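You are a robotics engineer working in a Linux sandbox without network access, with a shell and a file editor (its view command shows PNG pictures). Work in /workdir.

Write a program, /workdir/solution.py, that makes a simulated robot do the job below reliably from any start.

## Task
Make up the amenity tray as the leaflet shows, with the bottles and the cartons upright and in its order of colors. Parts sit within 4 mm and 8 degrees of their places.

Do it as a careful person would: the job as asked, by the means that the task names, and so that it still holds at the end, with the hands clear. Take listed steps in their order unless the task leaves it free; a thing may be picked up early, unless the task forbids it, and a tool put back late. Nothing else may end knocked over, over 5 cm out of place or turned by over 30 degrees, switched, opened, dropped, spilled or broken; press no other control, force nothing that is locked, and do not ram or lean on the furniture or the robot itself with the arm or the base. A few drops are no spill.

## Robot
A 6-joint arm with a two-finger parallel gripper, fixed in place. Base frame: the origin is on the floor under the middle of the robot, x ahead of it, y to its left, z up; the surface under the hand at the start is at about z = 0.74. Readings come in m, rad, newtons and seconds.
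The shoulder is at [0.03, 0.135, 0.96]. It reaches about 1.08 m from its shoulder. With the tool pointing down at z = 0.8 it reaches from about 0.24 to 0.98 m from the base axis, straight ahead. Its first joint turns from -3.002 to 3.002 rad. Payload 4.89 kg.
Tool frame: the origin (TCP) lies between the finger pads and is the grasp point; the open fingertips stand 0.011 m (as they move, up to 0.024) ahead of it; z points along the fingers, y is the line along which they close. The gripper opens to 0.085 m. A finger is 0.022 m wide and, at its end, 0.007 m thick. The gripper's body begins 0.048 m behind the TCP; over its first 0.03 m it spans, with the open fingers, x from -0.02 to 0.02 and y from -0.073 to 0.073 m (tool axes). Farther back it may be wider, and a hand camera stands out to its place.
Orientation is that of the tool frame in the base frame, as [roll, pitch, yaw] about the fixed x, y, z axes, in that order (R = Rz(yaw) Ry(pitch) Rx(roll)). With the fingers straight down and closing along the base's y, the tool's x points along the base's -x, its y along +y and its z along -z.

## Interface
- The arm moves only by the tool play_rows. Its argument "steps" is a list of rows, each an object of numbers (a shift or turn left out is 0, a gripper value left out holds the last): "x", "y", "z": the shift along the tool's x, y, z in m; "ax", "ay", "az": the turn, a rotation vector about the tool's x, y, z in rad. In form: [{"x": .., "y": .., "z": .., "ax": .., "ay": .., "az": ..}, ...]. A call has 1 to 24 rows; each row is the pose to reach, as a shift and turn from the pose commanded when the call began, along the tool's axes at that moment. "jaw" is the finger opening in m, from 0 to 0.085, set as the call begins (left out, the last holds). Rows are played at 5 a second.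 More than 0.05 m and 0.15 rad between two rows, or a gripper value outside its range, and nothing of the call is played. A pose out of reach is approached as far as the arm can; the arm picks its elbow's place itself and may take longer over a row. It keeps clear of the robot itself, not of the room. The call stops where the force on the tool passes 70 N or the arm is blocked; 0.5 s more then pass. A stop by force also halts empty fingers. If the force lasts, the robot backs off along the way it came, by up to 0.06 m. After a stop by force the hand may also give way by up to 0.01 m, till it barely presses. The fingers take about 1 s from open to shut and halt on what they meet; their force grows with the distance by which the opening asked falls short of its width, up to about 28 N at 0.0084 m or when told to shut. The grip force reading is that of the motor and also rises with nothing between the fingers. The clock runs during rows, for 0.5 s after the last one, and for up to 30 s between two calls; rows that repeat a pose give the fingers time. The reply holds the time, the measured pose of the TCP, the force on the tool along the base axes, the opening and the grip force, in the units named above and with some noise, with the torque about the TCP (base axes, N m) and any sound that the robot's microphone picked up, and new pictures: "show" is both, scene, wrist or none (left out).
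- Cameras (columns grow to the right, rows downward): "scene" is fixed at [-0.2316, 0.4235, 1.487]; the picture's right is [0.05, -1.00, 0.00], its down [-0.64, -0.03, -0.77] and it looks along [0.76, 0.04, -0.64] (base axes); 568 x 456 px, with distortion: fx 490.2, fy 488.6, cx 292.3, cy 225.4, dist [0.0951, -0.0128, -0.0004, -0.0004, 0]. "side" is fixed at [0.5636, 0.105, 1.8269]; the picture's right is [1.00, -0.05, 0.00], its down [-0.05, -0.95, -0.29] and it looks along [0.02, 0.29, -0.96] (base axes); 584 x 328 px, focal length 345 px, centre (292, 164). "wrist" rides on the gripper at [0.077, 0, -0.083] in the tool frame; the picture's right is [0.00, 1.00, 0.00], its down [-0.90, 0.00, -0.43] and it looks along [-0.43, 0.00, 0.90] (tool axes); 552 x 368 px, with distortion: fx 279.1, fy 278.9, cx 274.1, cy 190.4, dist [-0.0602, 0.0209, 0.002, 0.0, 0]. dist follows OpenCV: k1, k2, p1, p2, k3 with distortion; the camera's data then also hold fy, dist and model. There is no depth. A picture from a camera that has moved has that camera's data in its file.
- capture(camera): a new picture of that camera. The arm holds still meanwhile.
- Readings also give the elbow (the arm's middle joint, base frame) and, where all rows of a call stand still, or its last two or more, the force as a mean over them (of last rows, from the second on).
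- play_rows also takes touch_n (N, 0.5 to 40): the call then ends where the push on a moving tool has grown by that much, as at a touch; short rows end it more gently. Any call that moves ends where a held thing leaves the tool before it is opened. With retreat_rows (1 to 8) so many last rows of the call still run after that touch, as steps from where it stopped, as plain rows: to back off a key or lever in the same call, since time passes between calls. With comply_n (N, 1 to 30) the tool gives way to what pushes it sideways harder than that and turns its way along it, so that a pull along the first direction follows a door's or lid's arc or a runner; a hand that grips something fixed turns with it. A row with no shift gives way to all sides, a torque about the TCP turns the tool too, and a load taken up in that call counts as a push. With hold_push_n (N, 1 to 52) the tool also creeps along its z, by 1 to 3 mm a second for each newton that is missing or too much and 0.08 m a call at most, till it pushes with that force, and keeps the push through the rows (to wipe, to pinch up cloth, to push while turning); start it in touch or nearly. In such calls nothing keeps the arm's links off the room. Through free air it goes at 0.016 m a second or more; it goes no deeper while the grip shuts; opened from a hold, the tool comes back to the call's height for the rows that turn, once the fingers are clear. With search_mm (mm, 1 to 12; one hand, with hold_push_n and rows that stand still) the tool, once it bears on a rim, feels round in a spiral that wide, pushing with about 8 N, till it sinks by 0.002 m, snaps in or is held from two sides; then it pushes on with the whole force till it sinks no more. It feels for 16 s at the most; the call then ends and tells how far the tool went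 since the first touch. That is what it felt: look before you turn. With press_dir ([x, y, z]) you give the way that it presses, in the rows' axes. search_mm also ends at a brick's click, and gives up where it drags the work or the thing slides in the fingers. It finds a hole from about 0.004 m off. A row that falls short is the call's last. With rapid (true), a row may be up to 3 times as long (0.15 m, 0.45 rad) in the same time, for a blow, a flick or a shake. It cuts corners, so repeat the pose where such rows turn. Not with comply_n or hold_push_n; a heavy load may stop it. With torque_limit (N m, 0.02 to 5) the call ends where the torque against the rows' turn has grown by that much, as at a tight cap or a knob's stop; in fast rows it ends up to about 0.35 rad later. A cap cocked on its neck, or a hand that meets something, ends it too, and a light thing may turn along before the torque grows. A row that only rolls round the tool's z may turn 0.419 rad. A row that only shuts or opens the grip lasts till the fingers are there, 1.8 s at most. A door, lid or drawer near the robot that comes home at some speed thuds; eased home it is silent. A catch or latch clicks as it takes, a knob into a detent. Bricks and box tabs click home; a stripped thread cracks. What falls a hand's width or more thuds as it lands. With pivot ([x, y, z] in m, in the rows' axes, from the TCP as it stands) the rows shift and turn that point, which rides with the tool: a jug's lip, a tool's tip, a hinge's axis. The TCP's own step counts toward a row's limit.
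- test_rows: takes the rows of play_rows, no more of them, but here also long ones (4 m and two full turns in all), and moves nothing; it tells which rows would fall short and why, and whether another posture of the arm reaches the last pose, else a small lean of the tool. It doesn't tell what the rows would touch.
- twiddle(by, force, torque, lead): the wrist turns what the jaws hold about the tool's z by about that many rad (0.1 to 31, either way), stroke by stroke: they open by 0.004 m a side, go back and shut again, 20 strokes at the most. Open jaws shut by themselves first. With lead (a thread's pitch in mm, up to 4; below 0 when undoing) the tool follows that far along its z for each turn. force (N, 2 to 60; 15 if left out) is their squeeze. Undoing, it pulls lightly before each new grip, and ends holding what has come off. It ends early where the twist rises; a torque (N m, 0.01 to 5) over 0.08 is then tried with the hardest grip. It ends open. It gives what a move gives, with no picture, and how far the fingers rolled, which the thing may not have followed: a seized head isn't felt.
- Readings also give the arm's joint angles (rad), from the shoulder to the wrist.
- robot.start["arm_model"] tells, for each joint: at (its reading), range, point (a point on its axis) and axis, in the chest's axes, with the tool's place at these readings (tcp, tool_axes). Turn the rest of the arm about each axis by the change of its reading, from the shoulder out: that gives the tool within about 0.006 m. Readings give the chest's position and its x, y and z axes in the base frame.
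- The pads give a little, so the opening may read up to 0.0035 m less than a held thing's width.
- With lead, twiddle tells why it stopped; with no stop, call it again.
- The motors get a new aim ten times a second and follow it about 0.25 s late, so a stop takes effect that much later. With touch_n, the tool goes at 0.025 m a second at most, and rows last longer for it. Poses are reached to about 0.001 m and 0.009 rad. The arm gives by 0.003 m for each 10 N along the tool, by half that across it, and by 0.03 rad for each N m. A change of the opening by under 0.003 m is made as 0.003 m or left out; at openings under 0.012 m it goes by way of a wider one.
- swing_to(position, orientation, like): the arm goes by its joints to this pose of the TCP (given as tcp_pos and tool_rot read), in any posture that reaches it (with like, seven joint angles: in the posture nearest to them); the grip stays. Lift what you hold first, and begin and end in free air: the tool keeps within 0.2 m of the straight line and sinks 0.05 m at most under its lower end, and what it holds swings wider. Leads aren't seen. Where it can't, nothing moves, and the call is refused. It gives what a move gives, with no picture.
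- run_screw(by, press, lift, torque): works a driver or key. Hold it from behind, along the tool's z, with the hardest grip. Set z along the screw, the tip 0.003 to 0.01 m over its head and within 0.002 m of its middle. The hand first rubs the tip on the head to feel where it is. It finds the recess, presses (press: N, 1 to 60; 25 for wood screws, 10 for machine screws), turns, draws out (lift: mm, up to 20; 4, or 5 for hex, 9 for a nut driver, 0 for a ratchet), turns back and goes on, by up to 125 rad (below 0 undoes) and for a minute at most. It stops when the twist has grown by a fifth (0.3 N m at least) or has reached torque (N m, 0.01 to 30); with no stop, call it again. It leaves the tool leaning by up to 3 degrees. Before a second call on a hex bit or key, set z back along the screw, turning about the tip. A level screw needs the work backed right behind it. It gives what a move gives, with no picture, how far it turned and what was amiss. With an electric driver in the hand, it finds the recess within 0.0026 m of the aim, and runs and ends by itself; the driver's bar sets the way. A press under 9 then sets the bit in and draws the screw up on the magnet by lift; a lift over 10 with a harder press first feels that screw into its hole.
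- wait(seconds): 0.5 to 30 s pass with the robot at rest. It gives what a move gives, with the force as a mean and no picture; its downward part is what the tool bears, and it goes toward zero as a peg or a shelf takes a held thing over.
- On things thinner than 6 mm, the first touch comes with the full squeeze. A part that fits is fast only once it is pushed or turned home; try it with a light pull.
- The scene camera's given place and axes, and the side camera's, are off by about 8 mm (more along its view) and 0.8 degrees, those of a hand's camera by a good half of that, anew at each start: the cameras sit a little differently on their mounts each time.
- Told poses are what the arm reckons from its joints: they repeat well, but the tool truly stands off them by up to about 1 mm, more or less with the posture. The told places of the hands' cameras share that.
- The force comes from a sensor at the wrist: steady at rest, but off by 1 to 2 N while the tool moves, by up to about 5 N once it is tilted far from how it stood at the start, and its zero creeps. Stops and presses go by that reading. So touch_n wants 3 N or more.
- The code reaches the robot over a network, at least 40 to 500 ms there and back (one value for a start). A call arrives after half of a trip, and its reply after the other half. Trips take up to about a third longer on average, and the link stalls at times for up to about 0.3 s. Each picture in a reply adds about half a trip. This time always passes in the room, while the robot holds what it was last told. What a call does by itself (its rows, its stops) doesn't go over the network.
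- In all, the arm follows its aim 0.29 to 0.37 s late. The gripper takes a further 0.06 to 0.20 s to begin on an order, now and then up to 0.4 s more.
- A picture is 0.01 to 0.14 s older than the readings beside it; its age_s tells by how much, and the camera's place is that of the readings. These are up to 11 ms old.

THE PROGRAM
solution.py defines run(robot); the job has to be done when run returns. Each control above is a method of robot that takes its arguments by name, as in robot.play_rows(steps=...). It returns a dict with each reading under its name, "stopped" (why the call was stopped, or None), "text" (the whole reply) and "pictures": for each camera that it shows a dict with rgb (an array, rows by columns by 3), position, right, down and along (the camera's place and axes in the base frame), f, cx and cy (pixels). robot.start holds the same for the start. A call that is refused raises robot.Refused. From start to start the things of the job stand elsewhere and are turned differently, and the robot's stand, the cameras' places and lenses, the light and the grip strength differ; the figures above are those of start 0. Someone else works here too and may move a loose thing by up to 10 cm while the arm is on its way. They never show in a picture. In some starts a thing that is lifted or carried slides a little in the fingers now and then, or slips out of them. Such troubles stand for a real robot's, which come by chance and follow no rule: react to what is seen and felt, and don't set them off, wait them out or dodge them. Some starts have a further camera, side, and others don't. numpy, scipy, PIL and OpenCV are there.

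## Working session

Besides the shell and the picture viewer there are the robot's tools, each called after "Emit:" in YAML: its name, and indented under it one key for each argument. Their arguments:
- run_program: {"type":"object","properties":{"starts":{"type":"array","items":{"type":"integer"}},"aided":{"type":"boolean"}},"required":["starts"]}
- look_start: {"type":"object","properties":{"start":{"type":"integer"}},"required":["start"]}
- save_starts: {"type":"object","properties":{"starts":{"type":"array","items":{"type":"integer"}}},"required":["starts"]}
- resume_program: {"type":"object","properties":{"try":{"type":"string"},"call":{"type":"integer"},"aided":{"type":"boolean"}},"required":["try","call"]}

Start 0 reads:
t: 0.0
tcp_pos: [0.5091, 0.2369, 1.0411]
tool_rot: [-3.141, 0.0, 3.141]
wrist_force: [0.0, 0.0, 0.0]
moment: [0.0, 0.0, 0.0]
finger_gap: 0.0851
grip_force: 0.0
joint angles: [0.218, 0.026, 0.0, 1.806, 1.833, 1.571, 0.218]
elbow: [0.07, 0.0089, 1.3848]
chest position: [-0.0, -0.0001, 0.96]
chest axes: [[1.0, 0.0, 0.0], [0.0, 1.0, 0.0], [0.0, 0.0, 1.0]]
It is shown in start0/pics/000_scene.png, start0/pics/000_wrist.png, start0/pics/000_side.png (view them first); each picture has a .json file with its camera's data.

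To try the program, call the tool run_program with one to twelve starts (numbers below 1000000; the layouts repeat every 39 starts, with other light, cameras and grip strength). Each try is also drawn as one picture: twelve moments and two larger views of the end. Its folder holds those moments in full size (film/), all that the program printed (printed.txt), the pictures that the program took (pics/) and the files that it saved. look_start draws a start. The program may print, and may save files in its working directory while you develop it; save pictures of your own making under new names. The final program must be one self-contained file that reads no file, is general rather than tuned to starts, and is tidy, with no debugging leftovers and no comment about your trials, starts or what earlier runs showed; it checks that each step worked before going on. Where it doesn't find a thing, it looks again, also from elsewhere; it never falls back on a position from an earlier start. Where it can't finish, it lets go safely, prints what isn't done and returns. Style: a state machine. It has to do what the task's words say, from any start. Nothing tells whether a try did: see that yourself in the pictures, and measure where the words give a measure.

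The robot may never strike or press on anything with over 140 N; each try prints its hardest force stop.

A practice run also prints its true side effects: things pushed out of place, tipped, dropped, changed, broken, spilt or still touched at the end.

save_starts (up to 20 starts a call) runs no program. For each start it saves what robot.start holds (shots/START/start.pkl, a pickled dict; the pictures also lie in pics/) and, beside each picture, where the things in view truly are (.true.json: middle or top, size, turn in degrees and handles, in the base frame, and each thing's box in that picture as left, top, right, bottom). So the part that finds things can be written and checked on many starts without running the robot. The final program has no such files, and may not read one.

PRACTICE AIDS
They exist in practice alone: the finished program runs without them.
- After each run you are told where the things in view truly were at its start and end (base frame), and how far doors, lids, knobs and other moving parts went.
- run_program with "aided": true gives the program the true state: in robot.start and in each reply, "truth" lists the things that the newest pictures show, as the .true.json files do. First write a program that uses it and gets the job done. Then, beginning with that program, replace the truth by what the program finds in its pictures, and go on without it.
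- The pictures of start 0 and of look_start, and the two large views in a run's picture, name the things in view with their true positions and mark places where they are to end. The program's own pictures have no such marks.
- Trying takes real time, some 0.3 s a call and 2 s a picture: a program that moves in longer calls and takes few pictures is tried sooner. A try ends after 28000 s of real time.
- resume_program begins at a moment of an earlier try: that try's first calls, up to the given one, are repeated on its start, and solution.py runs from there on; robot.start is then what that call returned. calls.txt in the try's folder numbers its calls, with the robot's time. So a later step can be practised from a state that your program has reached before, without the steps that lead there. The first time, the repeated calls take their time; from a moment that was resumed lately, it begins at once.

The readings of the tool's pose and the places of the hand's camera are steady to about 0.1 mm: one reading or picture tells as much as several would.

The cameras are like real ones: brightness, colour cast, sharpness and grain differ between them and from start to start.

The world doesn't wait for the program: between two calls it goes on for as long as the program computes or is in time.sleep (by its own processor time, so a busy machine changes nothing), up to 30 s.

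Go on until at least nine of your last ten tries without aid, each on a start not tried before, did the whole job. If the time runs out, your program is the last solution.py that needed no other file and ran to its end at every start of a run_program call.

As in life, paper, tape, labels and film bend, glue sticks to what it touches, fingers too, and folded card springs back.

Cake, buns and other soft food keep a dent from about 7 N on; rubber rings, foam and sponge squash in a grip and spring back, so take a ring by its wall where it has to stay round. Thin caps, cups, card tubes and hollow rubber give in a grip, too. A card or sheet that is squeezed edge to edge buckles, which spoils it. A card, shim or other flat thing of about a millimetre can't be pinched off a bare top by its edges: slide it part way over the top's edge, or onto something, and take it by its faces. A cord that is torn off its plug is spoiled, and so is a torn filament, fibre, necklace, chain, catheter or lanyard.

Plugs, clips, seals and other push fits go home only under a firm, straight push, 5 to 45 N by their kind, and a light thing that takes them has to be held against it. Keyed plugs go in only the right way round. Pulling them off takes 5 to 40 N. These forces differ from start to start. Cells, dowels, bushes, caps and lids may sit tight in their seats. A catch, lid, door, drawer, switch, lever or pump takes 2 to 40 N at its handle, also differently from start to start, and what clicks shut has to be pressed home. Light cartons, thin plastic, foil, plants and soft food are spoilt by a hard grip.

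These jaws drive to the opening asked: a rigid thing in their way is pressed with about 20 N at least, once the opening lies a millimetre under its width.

```bash
cd /workdir; ls -laR . | head -50; cat start0/pics/*.json
```

```text
.:
total 16
drwxr-xr-x  4 agent agent 4096 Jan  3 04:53 .
drwxr-xr-x 22 root  root  4096 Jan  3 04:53 ..
drwxr-xr-x  2 agent agent 4096 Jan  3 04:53 pics
drwxr-xr-x  3 agent agent 4096 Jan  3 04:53 start0

./pics:
total 8
drwxr-xr-x 2 agent agent 4096 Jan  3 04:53 .
drwxr-xr-x 4 agent agent 4096 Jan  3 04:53 ..

./start0:
total 12
drwxr-xr-x 3 agent agent 4096 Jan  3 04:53 .
drwxr-xr-x 4 agent agent 4096 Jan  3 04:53 ..
drwxr-xr-x 2 agent agent 4096 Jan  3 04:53 pics

./start0/pics:
total 1052
drwxr-xr-x 2 agent agent   4096 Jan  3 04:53 .
drwxr-xr-x 3 agent agent   4096 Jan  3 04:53 ..
-rw-r--r-- 1 agent agent    278 Jan  1  1970 000_scene.json
-rw-r--r-- 1 agent agent 396228 Jan  1  1970 000_scene.png
-rw-r--r-- 1 agent agent    196 Jan  1  1970 000_side.json
-rw-r--r-- 1 agent agent 354418 Jan  1  1970 000_side.png
-rw-r--r-- 1 agent agent    270 Jan  1  1970 000_wrist.json
-rw-r--r-- 1 agent agent 301638 Jan  1  1970 000_wrist.png
{"position": [-0.2316, 0.4235, 1.487], "right": [0.0502, -0.9987, 0.0], "down": [-0.6431, -0.0323, -0.7651], "along": [0.7641, 0.0384, -0.6439], "f": 490.2, "cx": 292.3, "cy": 225.4, "fy": 488.6, "dist": [0.0951, -0.0128, -0.0004, -0.0004, 0], "model": "radial", "age_s": 0.074}{"position": [0.5636, 0.105, 1.8269], "right": [0.9985, -0.0548, 0.0], "down": [-0.0524, -0.9546, -0.2934], "along": [0.0161, 0.2929, -0.956], "f": 345.3, "cx": 292.0, "cy": 164.0, "age_s": 0.123}{"position": [0.4325, 0.2371, 1.1243], "right": [-0.0005, 1.0, -0.001], "down": [0.9026, 0.0009, 0.4304], "along": [0.4304, -0.0007, -0.9026],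 "f": 279.1, "cx": 274.1, "cy": 190.4, "fy": 278.9, "dist": [-0.0602, 0.0209, 0.002, 0.0, 0], "model": "radial", "age_s": 0.026}
```

View /workdir/start0/pics/000_scene.png

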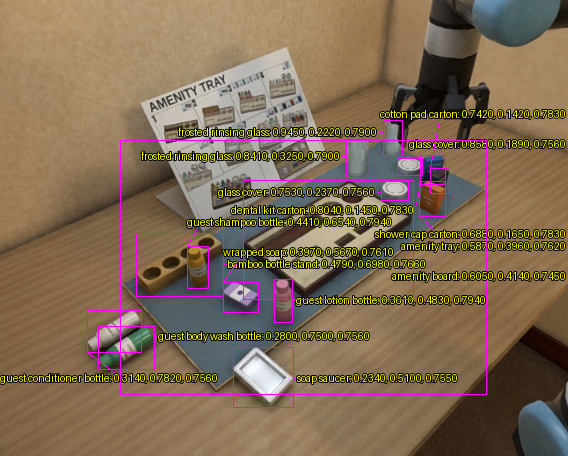

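View /workdir/start0/pics/000_wrist.png

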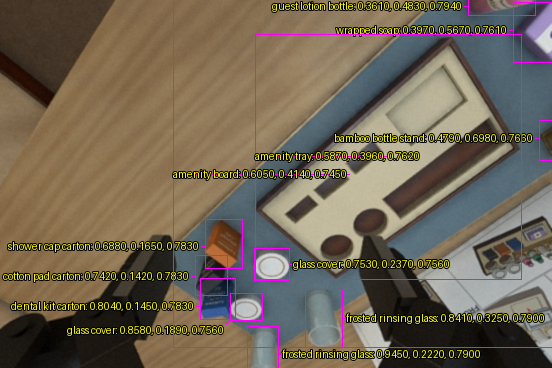

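View /workdir/start0/pics/000_side.png

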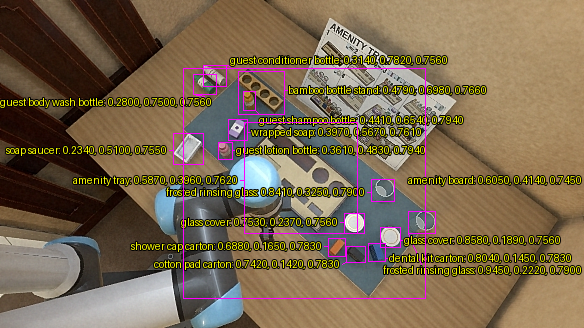

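Emit:
save_starts:
  starts: [0,1,2,3,4,5,6,7,8,9,10,11,12,13,14,15,16,17,18,19]

```text
shots/0: start.pkl, pics/000_scene.true.json, pics/000_wrist.true.json, pics/000_side.true.json
shots/1: start.pkl, pics/000_scene.true.json, pics/000_wrist.true.json, pics/000_side.true.json
shots/2: start.pkl, pics/000_scene.true.json, pics/000_wrist.true.json, pics/000_side.true.json
shots/3: start.pkl, pics/000_scene.true.json, pics/000_wrist.true.json, pics/000_side.true.json
shots/4: start.pkl, pics/000_scene.true.json, pics/000_wrist.true.json, pics/000_side.true.json
shots/5: start.pkl, pics/000_scene.true.json, pics/000_wrist.true.json, pics/000_side.true.json
shots/6: start.pkl, pics/000_scene.true.json, pics/000_wrist.true.json, pics/000_side.true.json
shots/7: start.pkl, pics/000_scene.true.json, pics/000_wrist.true.json, pics/000_side.true.json
shots/8: start.pkl, pics/000_scene.true.json, pics/000_wrist.true.json, pics/000_side.true.json
shots/9: start.pkl, pics/000_scene.true.json, pics/000_wrist.true.json, pics/000_side.true.json
shots/10: start.pkl, pics/000_scene.true.json, pics/000_wrist.true.json, pics/000_side.true.json
shots/11: start.pkl, pics/000_scene.true.json, pics/000_wrist.true.json, pics/000_side.true.json
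shots/12: start.pkl, pics/000_scene.true.json, pics/000_wrist.true.json, pics/000_side.true.json
shots/13: start.pkl, pics/000_scene.true.json, pics/000_wrist.true.json, pics/000_side.true.json
shots/14: start.pkl, pics/000_scene.true.json, pics/000_wrist.true.json, pics/000_side.true.json
shots/15: start.pkl, pics/000_scene.true.json, pics/000_wrist.true.json, pics/000_side.true.json
shots/16: start.pkl, pics/000_scene.true.json, pics/000_wrist.true.json, pics/000_side.true.json
shots/17: start.pkl, pics/000_scene.true.json, pics/000_wrist.true.json, pics/000_side.true.json
shots/18: start.pkl, pics/000_scene.true.json, pics/000_wrist.true.json, pics/000_side.true.json
shots/19: start.pkl, pics/000_scene.true.json, pics/000_wrist.true.json, pics/000_side.true.json
```

```bash
cd /workdir; ls -R shots | head -30; nproc; free -g; python3 -c "import cv2,scipy,numpy,sys;print(cv2.__version__,scipy.__version__,numpy.__version__,sys.version)"; pip list 2>/dev/null; which gcc g++
```

```text
shots:
0
1
10
11
12
13
14
15
16
17
18
19
2
3
4
5
6
7
8
9

shots/0:
pics
start.pkl

shots/0/pics:
000_scene.json
000_scene.png
000_scene.true.json
2
               total        used        free      shared  buff/cache   available
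Mem:               3           0           3           0           0           3
Swap:              0           0           0
4.12.0 1.16.1 2.3.5 3.13.15 (main, Aug  5 2026, 12:25:43) [GCC 15.3.0]which: no gcc in (/usr/local/sbin:/usr/local/bin:/usr/sbin:/usr/bin:/sbin:/bin)
which: no g++ in (/usr/local/sbin:/usr/local/bin:/usr/sbin:/usr/bin:/sbin:/bin)
```

Emit:
save_starts:
  starts: [20,21,22,23,24,25,26,27,28,29,30,31,32,33,34,35,36,37,38]

```text
shots/20: start.pkl, pics/000_scene.true.json, pics/000_wrist.true.json, pics/000_side.true.json
shots/21: start.pkl, pics/000_scene.true.json, pics/000_wrist.true.json, pics/000_side.true.json
shots/22: start.pkl, pics/000_scene.true.json, pics/000_wrist.true.json, pics/000_side.true.json
shots/23: start.pkl, pics/000_scene.true.json, pics/000_wrist.true.json, pics/000_side.true.json
shots/24: start.pkl, pics/000_scene.true.json, pics/000_wrist.true.json, pics/000_side.true.json
shots/25: start.pkl, pics/000_scene.true.json, pics/000_wrist.true.json, pics/000_side.true.json
shots/26: start.pkl, pics/000_scene.true.json, pics/000_wrist.true.json, pics/000_side.true.json
shots/27: start.pkl, pics/000_scene.true.json, pics/000_wrist.true.json, pics/000_side.true.json
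shots/28: start.pkl, pics/000_scene.true.json, pics/000_wrist.true.json, pics/000_side.true.json
shots/29: start.pkl, pics/000_scene.true.json, pics/000_wrist.true.json, pics/000_side.true.json
shots/30: start.pkl, pics/000_scene.true.json, pics/000_wrist.true.json, pics/000_side.true.json
shots/31: start.pkl, pics/000_scene.true.json, pics/000_wrist.true.json, pics/000_side.true.json
shots/32: start.pkl, pics/000_scene.true.json, pics/000_wrist.true.json, pics/000_side.true.json
shots/33: start.pkl, pics/000_scene.true.json, pics/000_wrist.true.json, pics/000_side.true.json
shots/34: start.pkl, pics/000_scene.true.json, pics/000_wrist.true.json, pics/000_side.true.json
shots/35: start.pkl, pics/000_scene.true.json, pics/000_wrist.true.json, pics/000_side.true.json
shots/36: start.pkl, pics/000_scene.true.json, pics/000_wrist.true.json, pics/000_side.true.json
shots/37: start.pkl, pics/000_scene.true.json, pics/000_wrist.true.json, pics/000_side.true.json
shots/38: start.pkl, pics/000_scene.true.json, pics/000_wrist.true.json, pics/000_side.true.json
```

View /workdir/shots/0/pics/000_scene.png

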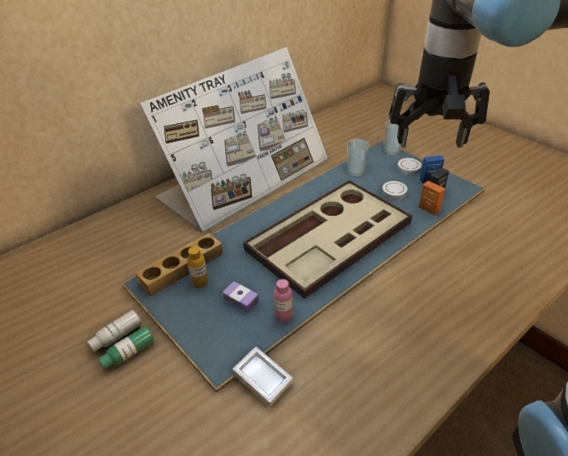

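```bash
cd /workdir; mkdir -p v; cat > mont.py <<'E'
import cv2,numpy as np,sys
def mont(ims,cols,scale=1):
    h=max(i.shape[0] for i in ims);w=max(i.shape[1] for i in ims)
    rows=(len(ims)+cols-1)//cols
    M=np.zeros((rows*h,cols*w,3),np.uint8)
    for k,i in enumerate(ims):
        M[k//cols*h:k//cols*h+i.shape[0],k%cols*w:k%cols*w+i.shape[1]]=i
    return cv2.resize(M,None,fx=scale,fy=scale,interpolation=cv2.INTER_CUBIC if scale>1 else cv2.INTER_AREA)
if __name__=='__main__':
    out,cols,scale=sys.argv[1],int(sys.argv[2]),float(sys.argv[3])
    ims=[]
    for f in sys.argv[4:]:
        i=cv2.imread(f); cv2.putText(i,f[-32:],(3,12),0,0.4,(0,255,255),1); ims.append(i)
    cv2.imwrite(out,mont(ims,cols,scale))
E
python3 mont.py v/m1.png 3 1 $(for i in 1 2 3 4 5 6 7 8 9; do echo shots/$i/pics/000_scene.png; done)
python3 mont.py v/m2.png 3 1 $(for i in 10 11 12 13 14 15 16 17 18; do echo shots/$i/pics/000_scene.png; done)
python3 - <<'E'
import json,pickle,glob
for s in range(39):
    d=pickle.load(open(f'shots/{s}/start.pkl','rb'))
    T={}
    n={}
    for c in ['scene','wrist','side']:
        th=json.load(open(f'shots/{s}/pics/000_{c}.true.json'))['things']
        n[c]=len(th)
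        for t in th: T[(t['name'],tuple(t['centre']))]=t
    T=list(T.values())
    tr=[t for t in T if t['name']=='amenity tray'][0]; b=[t for t in T if t['name']=='amenity board'][0]
    print(s,list(d['pictures']),n,len(T),d['tcp_pos'],tr['centre'],tr['yaw'],b['centre'],b['yaw'],[(t['name'][-13:],t['tilt']) for t in T if t['tilt']])
E
```

```text
0 ['scene', 'wrist', 'side'] {'scene': 16, 'wrist': 16, 'side': 16} 16 [0.5091, 0.2369, 1.0411] [0.587, 0.396, 0.762] -45.0 [0.605, 0.414, 0.745] -45.0 [('tioner bottle', 90), ('y wash bottle', 90), ('soap saucer', 7)]Traceback (most recent call last):
  File "<stdin>", line 11, in <module>
IndexError: list index out of range
```

View /workdir/v/m1.png

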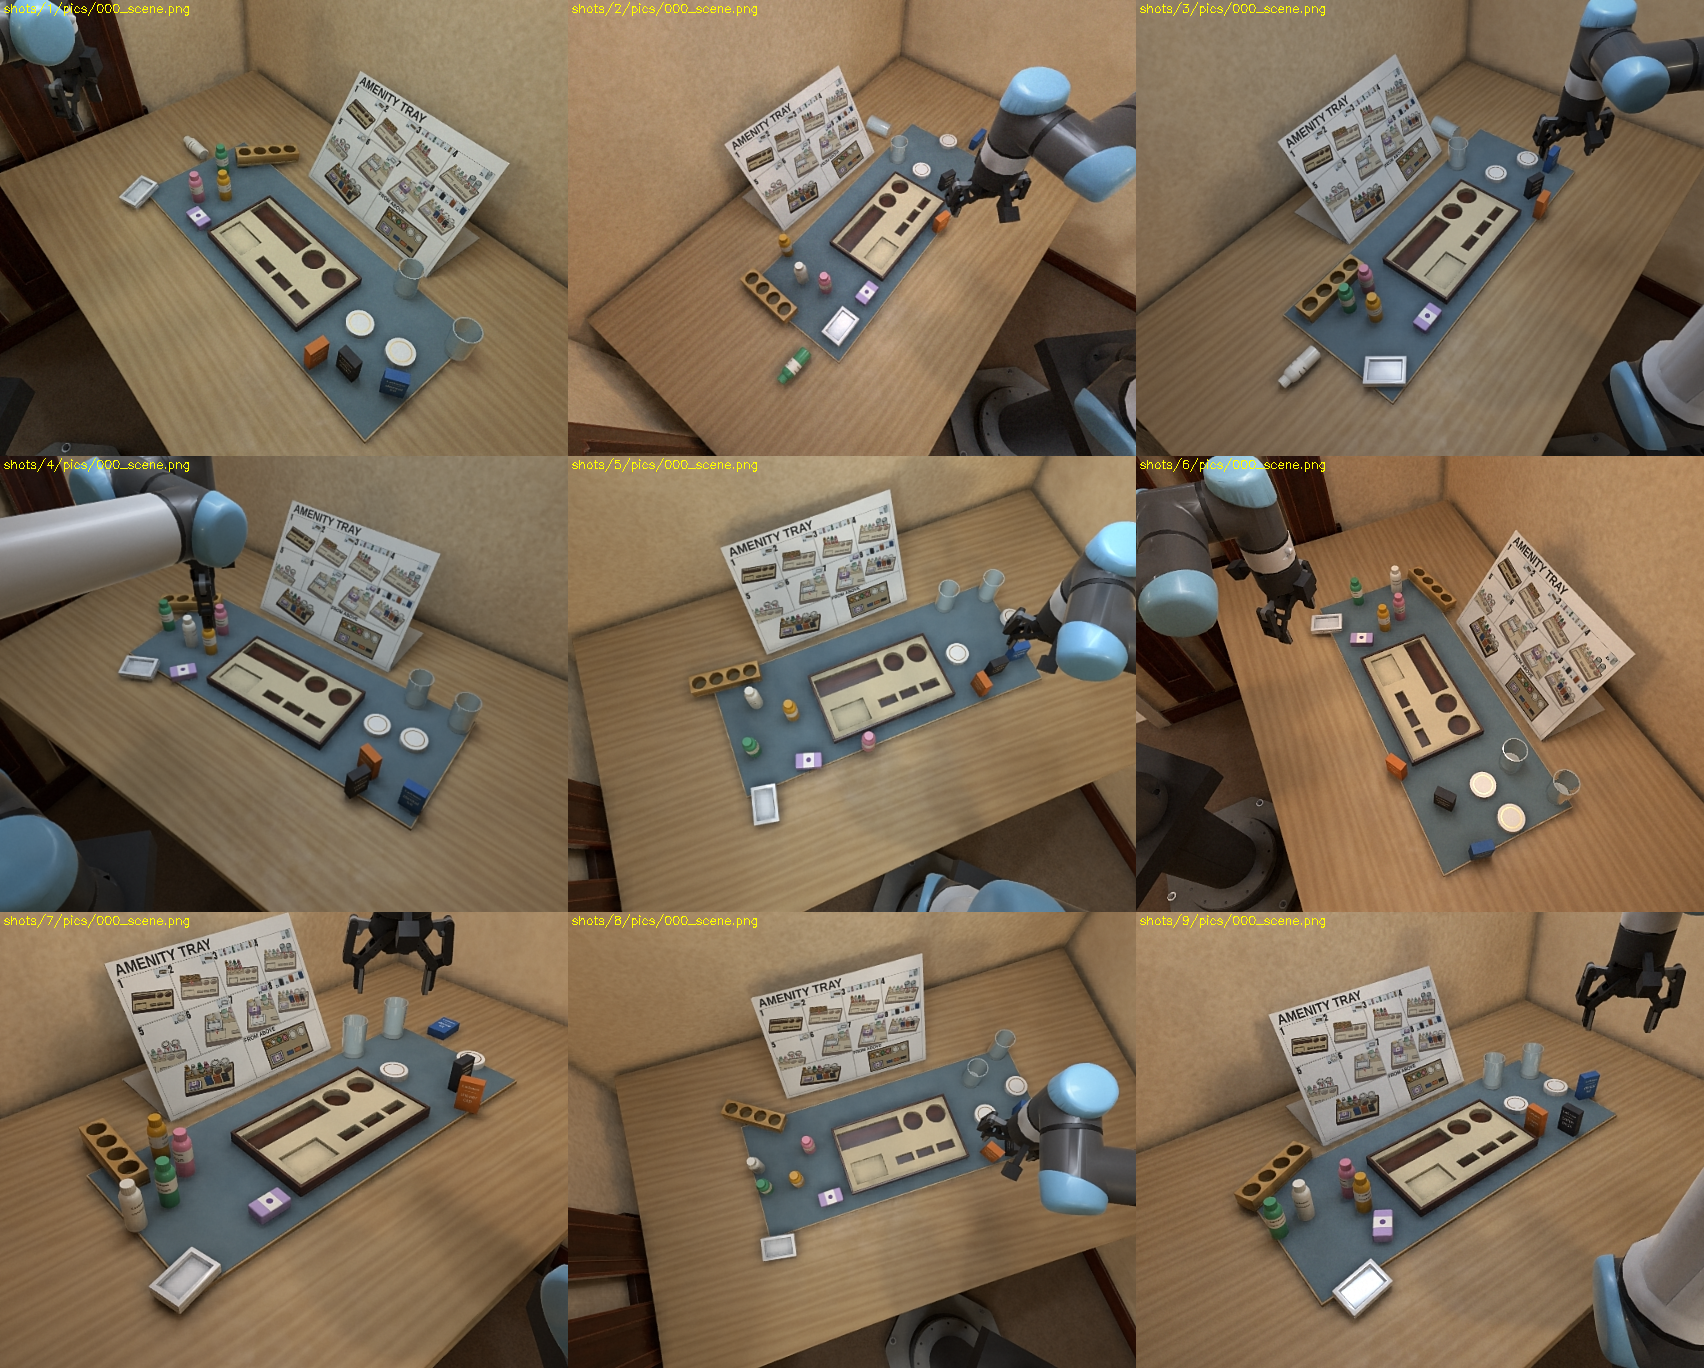

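```bash
cd /workdir; cat > tru.py <<'E'
import json,pickle,glob,os
import numpy as np
def load(s):
    d=pickle.load(open(f'shots/{s}/start.pkl','rb'))
    T={}
    for c in ['scene','wrist','side']:
        f=f'shots/{s}/pics/000_{c}.true.json'
        if not os.path.exists(f): continue
        th=json.load(open(f))['things']
        for t in th: T[(t['name'],tuple(t['centre']))]=t
    return d,list(T.values())
E
python3 - <<'E'
from tru import *
import collections
sz=collections.Counter()
for s in range(39):
    d,T=load(s)
    for t in T: sz[(t['name'],tuple(t['size']))]+=1
    tr=[t for t in T if 'tray' in t['name']]; b=[t for t in T if 'board' in t['name']]
    print(s,len(d['pictures']),len(T),d['tcp_pos'],[(t['centre'],t['yaw']) for t in tr+b],[(t['name'][-13:],t['tilt']) for t in T if t['tilt']])
for k in sorted(sz): print(k,sz[k])
E
```

```text
0 3 16 [0.5091, 0.2369, 1.0411] [([0.587, 0.396, 0.762], -45.0), ([0.605, 0.414, 0.745], -45.0)] [('tioner bottle', 90), ('y wash bottle', 90), ('soap saucer', 7)]
1 3 14 [0.214, 0.5328, 1.0831] [] [(' bottle stand', 7), ('tioner bottle', 90), ('soap saucer', 10)]
2 3 16 [0.3655, 0.3039, 1.0835] [([0.552, 0.431, 0.762], -45.0), ([0.569, 0.449, 0.745], -45.0)] [('y wash bottle', 90), ('rinsing glass', 88), ('al kit carton', 90)]
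3 3 16 [0.5438, 0.1378, 1.0159] [([0.551, 0.361, 0.762], -45.0), ([0.569, 0.379, 0.745], -45.0)] [('tioner bottle', 90), ('rinsing glass', 88)]
4 3 16 [0.3012, 0.3984, 1.0701] [([0.445, 0.467, 0.762], -45.0), ([0.463, 0.485, 0.745], -45.0)] [(' bottle stand', 7), ('soap saucer', 9)]
5 3 16 [0.5382, 0.1564, 1.0697] [([0.481, 0.432, 0.762], -45.0), ([0.498, 0.449, 0.745], -45.0)] [('soap saucer', 8), ('glass cover', 15)]
6 3 16 [0.3113, 0.3768, 1.0688] [([0.516, 0.467, 0.762], -45.0), ([0.534, 0.485, 0.745], -45.0)] [(' bottle stand', 14)]
7 3 16 [0.4621, 0.3243, 1.062] [([0.516, 0.396, 0.762], -45.0), ([0.534, 0.414, 0.745], -45.0)] [('al kit carton', 90)]
8 3 16 [0.4935, 0.296, 1.0405] [([0.481, 0.502, 0.762], -45.0), ([0.499, 0.52, 0.745], -45.0)] [(' bottle stand', 7), ('soap saucer', 12)]
9 3 16 [0.4917, 0.1385, 1.0924] [([0.516, 0.396, 0.762], -45.0), ([0.534, 0.414, 0.745], -45.0)] [('soap saucer', 11)]
10 3 16 [0.204, 0.4987, 0.9987] [([0.445, 0.467, 0.762], -45.0), ([0.463, 0.484, 0.745], -45.0)] [('soap saucer', 7), ('rinsing glass', 19), ('al kit carton', 90)]
11 3 16 [0.3765, 0.4297, 1.0366] [([0.516, 0.537, 0.762], -45.0), ([0.534, 0.555, 0.745], -45.0)] []
12 3 16 [0.5698, 0.0349, 1.0993] [([0.595, 0.065, 0.762], -90.0), ([0.62, 0.065, 0.745], -90.0)] []
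13 3 14 [0.1595, 0.4898, 1.0454] [] []
14 3 16 [0.5352, 0.1652, 1.0776] [([0.595, -0.035, 0.762], -90.0), ([0.62, -0.035, 0.745], -90.0)] [('soap saucer', 11)]
15 3 16 [0.379, 0.2553, 1.0078] [([0.552, 0.361, 0.762], -45.0), ([0.569, 0.378, 0.745], -45.0)] [('rinsing glass', 18)]
16 3 16 [0.3219, 0.3413, 1.0002] [([0.551, 0.432, 0.762], -45.0), ([0.569, 0.449, 0.745], -45.0)] [('y wash bottle', 90)]
17 3 16 [0.4689, 0.3454, 1.0373] [([0.587, 0.396, 0.762], -45.0), ([0.604, 0.414, 0.745], -45.0)] [('soap saucer', 7), ('al kit carton', 90)]
18 3 14 [0.0337, 0.4315, 1.0624] [] [('tioner bottle', 90), ('y wash bottle', 90)]
19 3 16 [0.4356, 0.4658, 1.029] [([0.552, 0.431, 0.762], -45.0), ([0.569, 0.449, 0.745], -45.0)] [(' bottle stand', 9), ('y wash bottle', 90), ('soap saucer', 15), ('al kit carton', 90)]
20 3 14 [0.0872, 0.4648, 1.043] [] [('soap saucer', 13)]
21 3 16 [0.473, 0.2721, 1.0568] [([0.587, 0.396, 0.762], -45.0), ([0.605, 0.414, 0.745], -45.0)] [('glass cover', 18), ('al kit carton', 90)]
22 3 16 [0.3153, 0.3641, 1.0693] [([0.516, 0.537, 0.762], -45.0), ([0.534, 0.555, 0.745], -45.0)] []
23 3 16 [0.6231, 0.0641, 1.0462] [([0.595, -0.135, 0.762], -90.0), ([0.62, -0.135, 0.745], -90.0)] [('soap saucer', 7)]
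24 3 16 [0.5141, -0.3094, 1.0106] [([0.595, 0.015, 0.762], -90.0), ([0.62, 0.015, 0.745], -90.0)] [(' bottle stand', 6), ('soap saucer', 11)]
25 3 16 [0.4683, 0.2367, 1.0805] [([0.481, 0.431, 0.762], -45.0), ([0.499, 0.449, 0.745], -45.0)] [('glass cover', 15)]
26 3 16 [0.1275, 0.5232, 1.0728] [([0.41, 0.502, 0.762], -45.0), ([0.428, 0.52, 0.745], -45.0)] [('glass cover', 14)]
27 3 16 [0.4136, 0.4101, 1.0603] [([0.445, 0.537, 0.762], -45.0), ([0.463, 0.555, 0.745], -45.0)] [('soap saucer', 9), ('rinsing glass', 88)]
28 3 15 [0.1247, 0.4408, 1.0043] [([0.481, 0.431, 0.762], -45.0)] [('rinsing glass', 18)]
29 3 16 [0.2098, 0.3984, 1.0536] [([0.41, 0.502, 0.762], -45.0), ([0.428, 0.52, 0.745], -45.0)] [('y wash bottle', 90), ('glass cover', 18)]
30 3 16 [0.4996, -0.2618, 1.0931] [([0.595, -0.035, 0.762], -90.0), ([0.62, -0.035, 0.745], -90.0)] []
31 3 16 [0.4489, -0.211, 1.0564] [([0.595, 0.015, 0.762], -90.0), ([0.62, 0.015, 0.745], -90.0)] [('y wash bottle', 90), ('soap saucer', 11)]
32 3 16 [0.3961, 0.2239, 1.0868] [([0.552, 0.431, 0.762], -45.0), ([0.569, 0.449, 0.745], -45.0)] []
33 3 16 [0.4111, 0.4068, 1.0875] [([0.552, 0.431, 0.762], -45.0), ([0.569, 0.449, 0.745], -45.0)] []
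34 3 14 [-0.0141, 0.597, 1.0252] [] [(' bottle stand', 6), ('glass cover', 15), ('al kit carton', 90)]
35 3 14 [0.0867, 0.6072, 1.0847] [] [('tioner bottle', 90), ('soap saucer', 7), ('al kit carton', 90)]
36 3 16 [0.3562, 0.5264, 1.0377] [([0.658, 0.467, 0.762], -45.0), ([0.675, 0.484, 0.745], -45.0)] [('y wash bottle', 90), ('soap saucer', 7), ('rinsing glass', 88)]
37 3 16 [0.4303, 0.4427, 1.0967] [([0.622, 0.432, 0.762], -45.0), ([0.64, 0.449, 0.745], -45.0)] [('tioner bottle', 90)]
38 3 14 [0.4632, 0.2066, 1.0777] [] [('rinsing glass', 19), ('al kit carton', 90)]
('amenity board', (0.8, 0.32, 0.01)) 31
('amenity tray', (0.33, 0.19, 0.024)) 32
('bamboo bottle stand', (0.172, 0.046, 0.032)) 39
('cotton pad carton', (0.044, 0.02, 0.066)) 39
('dental kit carton', (0.044, 0.02, 0.066)) 39
('frosted rinsing glass', (0.055, 0.055, 0.08)) 78
('glass cover', (0.06, 0.06, 0.013)) 78
('guest body wash bottle', (0.032, 0.032, 0.089)) 39
('guest conditioner bottle', (0.032, 0.032, 0.089)) 39
('guest lotion bottle', (0.032, 0.032, 0.089)) 39
('guest shampoo bottle', (0.032, 0.032, 0.089)) 39
('shower cap carton', (0.044, 0.02, 0.066)) 39
('soap saucer', (0.084, 0.056, 0.018)) 39
('wrapped soap', (0.062, 0.036, 0.022)) 39
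```

View /workdir/v/m2.png

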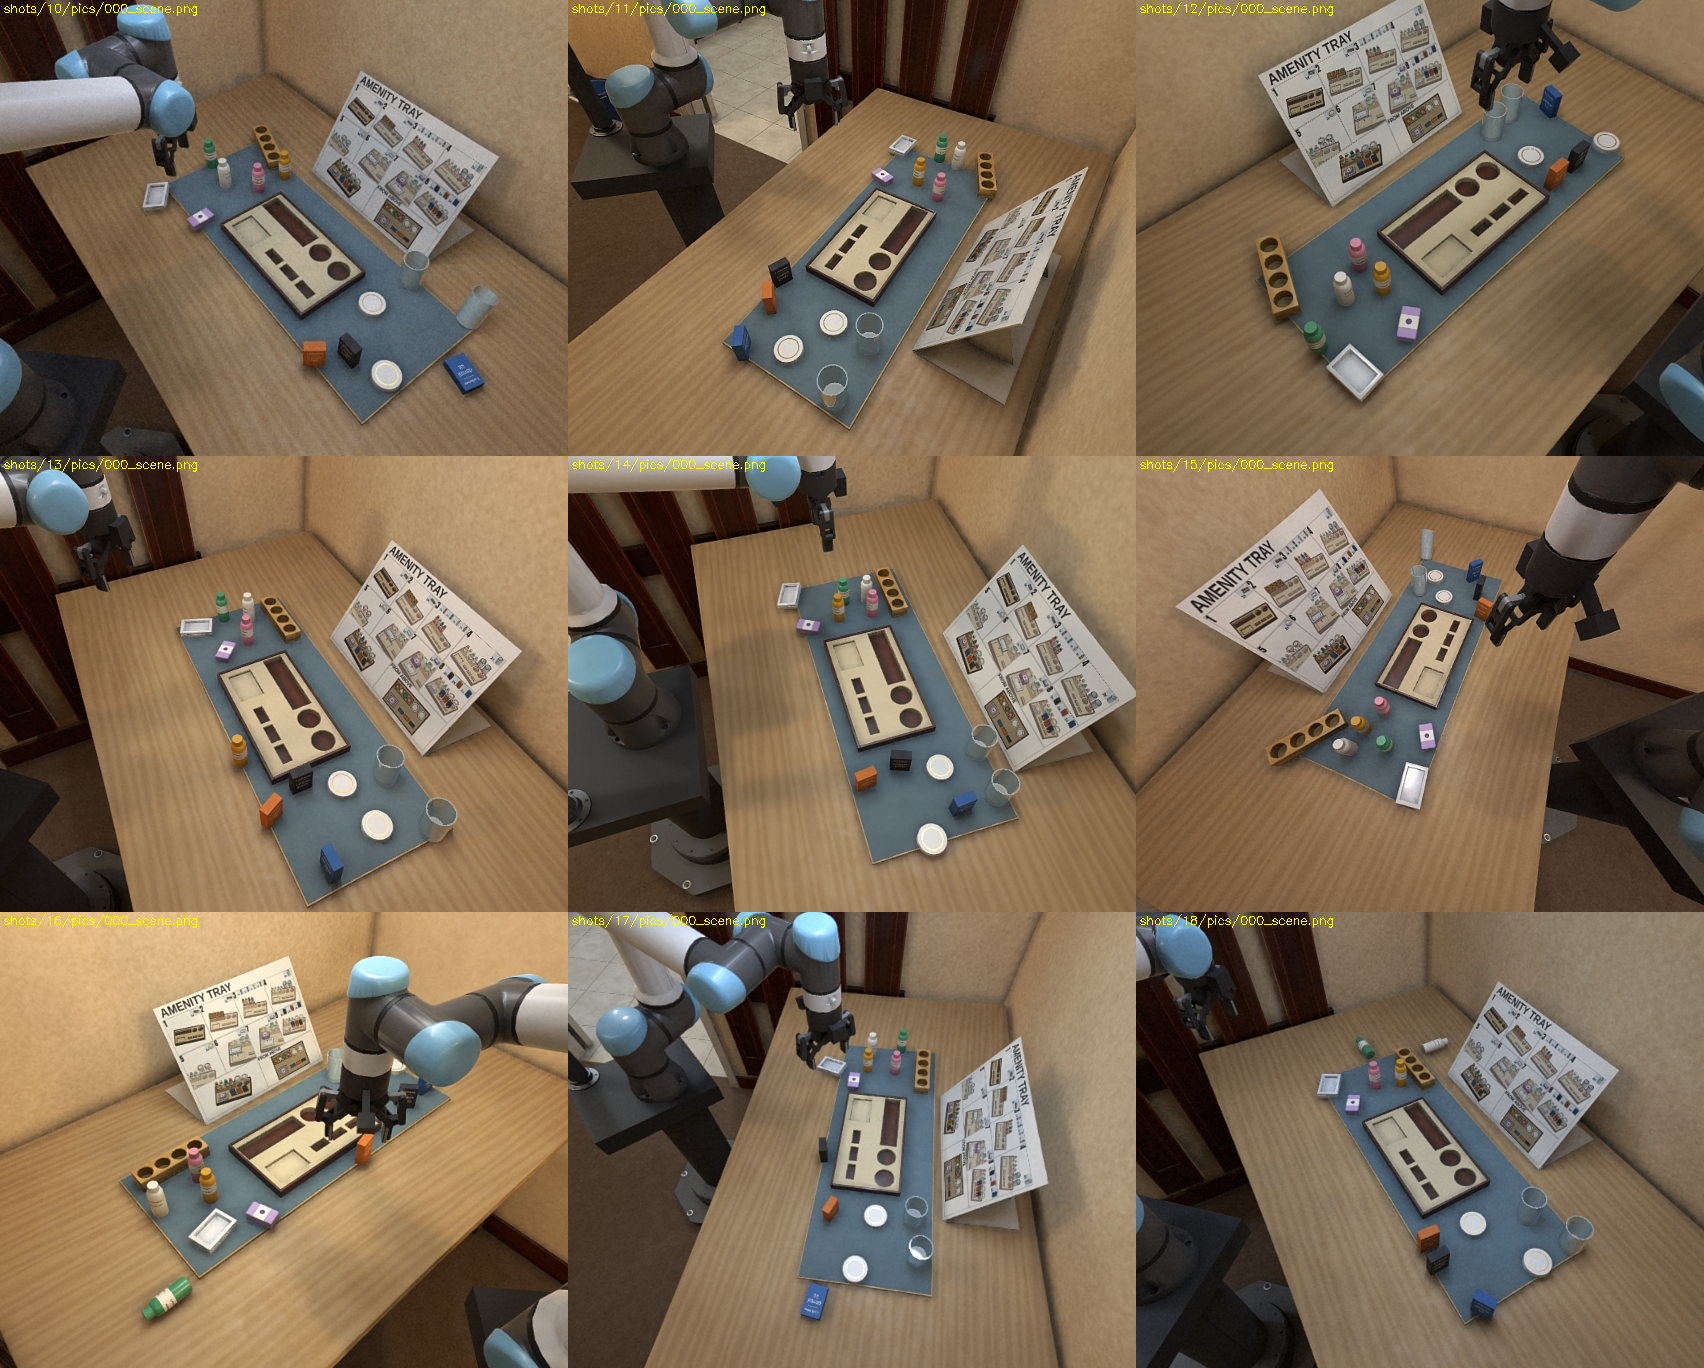

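```bash
cd /workdir; cat > base0.py <<'E'
import numpy as np, pickle
from scipy.spatial.transform import Rotation as Rot
def rpy(r): return Rot.from_euler('xyz',r).as_matrix()
def unit(v): v=np.array(v,float); return v/np.linalg.norm(v)
CAM=np.array([0.077,0,-0.083])
class Arm:
    def __init__(s,robot):
        s.r=robot; s.last=robot.start
        s.p=np.array(s.last['tcp_pos']); s.R=rpy(s.last['tool_rot']); s.log=[]
    def go(s,p,R=None,step=0.04,turn=0.13,**kw):
        R=s.R if R is None else R
        p=np.array(p,float)
        rv=Rot.from_matrix(s.R.T@R).as_rotvec(); p0,R0=s.p,s.R
        n=max(1,int(np.ceil(max(np.linalg.norm(p-p0)/step,np.linalg.norm(rv)/turn))))
        P=[(p0+(p-p0)*k/n,R0@Rot.from_rotvec(rv*k/n).as_matrix()) for k in range(1,n+1)]
        for i in range(0,n,24):
            rows=[]
            for q,Q in P[i:i+24]:
                d=s.R.T@(q-s.p); a=Rot.from_matrix(s.R.T@Q).as_rotvec()
                rows.append(dict(zip(['x','y','z','ax','ay','az'],map(float,[*d,*a]))))
            s.last=s.r.play_rows(steps=rows,**kw)
            s.p,s.R=q,Q
            if s.last['stopped']:
                print('STOP',s.last['text'])
                s.p=np.array(s.last['tcp_pos']); s.R=rpy(s.last['tool_rot']); break
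        print('err',np.round((np.array(s.last['tcp_pos'])-p)*1000,1),np.round(Rot.from_matrix(R.T@rpy(s.last['tool_rot'])).as_rotvec(),4),s.last['t'],s.last['wrist_force'])
        return s.last
    def look(s,tgt,dist,head,pitch):
        # camera looks at tgt; head: heading; pitch: angle of the view from straight down
        h=np.array([np.cos(head),np.sin(head),0]); a=pitch-np.arcsin(0.43)
        z=h*np.sin(a)+np.array([0,0,-np.cos(a)]); y=np.cross([0,0,1],h); x=np.cross(y,z)
        R=np.c_[x,y,z]; v=h*np.sin(pitch)+np.array([0,0,-np.cos(pitch)])
        s.go(np.array(tgt)-v*dist-R@CAM,R)
        s.r.wait(seconds=0.5)
        c=s.r.capture(camera='wrist'); s.log.append(c); return c
E
cat base0.py > solution.py; cat >> solution.py <<'E'
def run(robot):
    a=Arm(robot)
    print(robot.start.get('truth'))
    d=np.radians
    c=a.look([0.87,0.065,0.88],0.36,0,d(60)); print(c['text'],c.keys())
    print(a.last['text'])
    for y in (0.165,0.065,-0.035):
        a.look([0.885,y,0.92],0.21,0,d(62))
    for y in (-0.035,0.065,0.165):
        a.look([0.85,y,0.82],0.21,0,d(55))
    a.go(a.p+[-0.1,0,0.1])
    a.look([0.595,0.065,0.77],0.3,0,d(10))
    a.look([0.595,0.145,0.77],0.2,0,d(10))
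    a.look([0.595,-0.015,0.77],0.2,0,d(10))
    pickle.dump(a.log,open('log.pkl','wb'))
E
```

```text
(no output)
```

Emit:
run_program:
  starts: [12]
  aided: true

```text
start 12: the program ran to its end; ended at 42 s after 31 calls; force stops 0; side effects: none; picture: runs/003_start12/film.png
truly, at the start (base frame, m): bamboo bottle stand middle [0.747, 0.43, 0.766], turned 158.0 degrees; guest shampoo bottle middle [0.59, 0.3, 0.794], turned -90.0 degrees; guest conditioner bottle middle [0.623, 0.365, 0.794], turned -66.0 degrees; guest body wash bottle middle [0.582, 0.459, 0.794], turned 60.0 degrees; guest lotion bottle middle [0.66, 0.3, 0.794], turned -90.0 degrees; soap saucer middle [0.499, 0.443, 0.759], turned 5.0 degrees; wrapped soap middle [0.499, 0.317, 0.761], turned -53.0 degrees; frosted rinsing glass middle [0.725, -0.165, 0.79], turned -90.0 degrees; glass cover middle [0.609, -0.171, 0.756], turned -15.0 degrees; frosted rinsing glass middle [0.738, -0.24, 0.79], turned 90.0 degrees; glass cover middle [0.515, -0.333, 0.756], turned 146.0 degrees; dental kit carton middle [0.679, -0.325, 0.783], turned -15.0 degrees; shower cap carton middle [0.525, -0.148, 0.783], turned -90.0 degrees; cotton pad carton middle [0.525, -0.224, 0.783], turned -90.0 degrees; amenity tray middle [0.595, 0.065, 0.762], turned -90.0 degrees; amenity board middle [0.62, 0.065, 0.745], turned -90.0 degrees
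truly, at the end (base frame, m): bamboo bottle stand middle [0.747, 0.43, 0.766], turned 158.0 degrees; guest shampoo bottle middle [0.59, 0.3, 0.794], turned -90.0 degrees; guest conditioner bottle middle [0.623, 0.365, 0.794], turned -66.0 degrees; guest body wash bottle middle [0.582, 0.459, 0.794], turned 60.0 degrees; guest lotion bottle middle [0.66, 0.3, 0.794], turned -90.0 degrees; soap saucer middle [0.499, 0.443, 0.759], turned 5.0 degrees; wrapped soap middle [0.499, 0.317, 0.761], turned -53.0 degrees; frosted rinsing glass middle [0.725, -0.165, 0.79], turned -90.0 degrees; glass cover middle [0.609, -0.171, 0.756], turned -15.0 degrees; frosted rinsing glass middle [0.738, -0.24, 0.79], turned 90.0 degrees; glass cover middle [0.515, -0.333, 0.756], turned 146.0 degrees; dental kit carton middle [0.679, -0.325, 0.783], turned -15.0 degrees; shower cap carton middle [0.525, -0.148, 0.783], turned -90.0 degrees; cotton pad carton middle [0.525, -0.224, 0.783], turned -90.0 degrees; amenity tray middle [0.595, 0.065, 0.762], turned -90.0 degrees; amenity board middle [0.62, 0.065, 0.745], turned -90.0 degrees
.79], 'size': [0.055, 0.055, 0.08], 'yaw': -90.0, 'tilt': 0, 'foot_top_z': [0.75, 0.83]}, {'name': 'glass cover', 'centre': [0.609, -0.171, 0.756], 'size': [0.06, 0.06, 0.013], 'yaw': -15.0, 'tilt': 0, 'foot_top_z': [0.75, 0.763]}, {'name': 'frosted rinsing glass', 'centre': [0.738, -0.24, 0.79], 'size': [0.055, 0.055, 0.08], 'yaw': 90.0, 'tilt': 0, 'foot_top_z': [0.75, 0.83]}, {'name': 'glass cover', 'centre': [0.515, -0.333, 0.756], 'size': [0.06, 0.06, 0.013], 'yaw': 146.0, 'tilt': 0, 'foot_top_z': [0.75, 0.763]}, {'name': 'dental kit carton', 'centre': [0.679, -0.325, 0.783], 'size': [0.044, 0.02, 0.066], 'yaw': -15.0, 'tilt': 0, 'foot_top_z': [0.75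, 0.816]}, {'name': 'shower cap carton', 'centre': [0.525, -0.148, 0.783], 'size': [0.044, 0.02, 0.066], 'yaw': -90.0, 'tilt': 0, 'foot_top_z': [0.75, 0.816]}, {'name': 'cotton pad carton', 'centre': [0.525, -0.224, 0.783], 'size': [0.044, 0.02, 0.066], 'yaw': -90.0, 'tilt': 0, 'foot_top_z': [0.75, 0.816]}, {'name': 'amenity tray', 'centre': [0.595, 0.065, 0.762], 'size': [0.33, 0.19, 0.024], 'yaw': -90.0, 'tilt': 0, 'foot_top_z': [0.75, 0.774]}, {'name': 'amenity board', 'centre': [0.62, 0.065, 0.745], 'size': [0.8, 0.32, 0.01], 'yaw': -90.0, 'tilt': 0, 'foot_top_z': [0.74, 0.75]}]
err [-0.1  0.3 -0.2] [-0.0006  0.0007 -0.0003] 1.9 [0.6, 1.8, 0.0]
taken dict_keys(['stopped', 'text', 'taken', 'truth', 'pictures'])
t: 1.9
tcp_pos: [0.6686, 0.0653, 1.0351]
tool_rot: [-3.142, 0.602, 3.142]
wrist_force: [0.6, 1.8, 0.0]
moment: [-0.19, 0.06, -0.12]
finger_gap: 0.0853
grip_force: 0.1
joint angles: [-0.148, 0.094, 0.0, 2.026, 2.719, 1.489, -0.12]
elbow: [0.0999, 0.001, 1.3829]
joints allow a turn about the tool's z of: [3.142, -2.793]
chest position: [0.0002, -0.0001, 0.9599]
chest axes: [[1.0, 0.0, -0.0001], [0.0, 1.0, 0.0], [0.0001, 0.0, 1.0]]
err [-0.4  0.8  0.1] [0.0005 0.0036 0.0029] 6.1 [1.0, 1.2, -0.3]
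err [-0.3  0.2  0.2] [-0.0015  0.0006  0.0029] 10.0 [0.7, 0.7, 0.4]
err [-0.2 -0.2 -0.4] [-0.0015  0.0006  0.0029] 13.8 [0.7, 1.0, -0.5]
err [-0.5  0.   0.2] [ 0.0002 -0.0026  0.0014] 17.6 [0.9, 0.2, -0.2]
err [-0.4  0.4 -0.4] [ 0.0024 -0.0026  0.0014] 21.3 [0.3, 0.5, 0.2]
err [-0.5  0.  -0.2] [ 0.0024 -0.0026  0.0014] 25.1 [0.4, 0.6, 0.0]
err [-0.3  0.1 -0.4] [-0.0008 -0.0046  0.0014] 29.1 [0.6, 1.0, -0.5]
err [-0.2  0.6  0.6] [ 0.0005 -0.003   0.0004] 31.6 [0.8, -0.3, -0.3]
err [-0.1  0.2 -0.2] [0.0032 0.001  0.0015] 35.6 [1.0, -0.4, 0.1]
err [-0.1 -0.5 -0.2] [-0.0018  0.      0.0006] 39.6 [0.0, -0.4, -0.3]
```

```bash
cd /workdir; ls -R runs/003_start12 | head -70; f=$(ls runs/003_start12/pics/*wrist.png); python3 mont.py v/a.png 1 2.5 $(echo $f | cut -d' ' -f2); python3 mont.py v/b.png 2 1.7 $(echo $f | cut -d' ' -f3-8)
```

```text
runs/003_start12:
calls.txt
film
film.png
log.pkl
pics
printed.txt
solution.py

runs/003_start12/film:
00_0s.png
01_6s.png
02_6s.png
03_11s.png
04_18s.png
05_23s.png
06_23s.png
07_29s.png
08_36s.png
09_41s.png
10_41s.png
11_42s.png

runs/003_start12/pics:
000_scene.json
000_scene.png
000_side.json
000_side.png
000_wrist.json
000_wrist.png
003_wrist.json
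003_wrist.png
007_wrist.json
007_wrist.png
011_wrist.json
011_wrist.png
014_wrist.json
014_wrist.png
018_wrist.json
018_wrist.png
022_wrist.json
022_wrist.png
025_wrist.json
025_wrist.png
030_wrist.json
030_wrist.png
034_wrist.json
034_wrist.png
038_wrist.json
038_wrist.png
```

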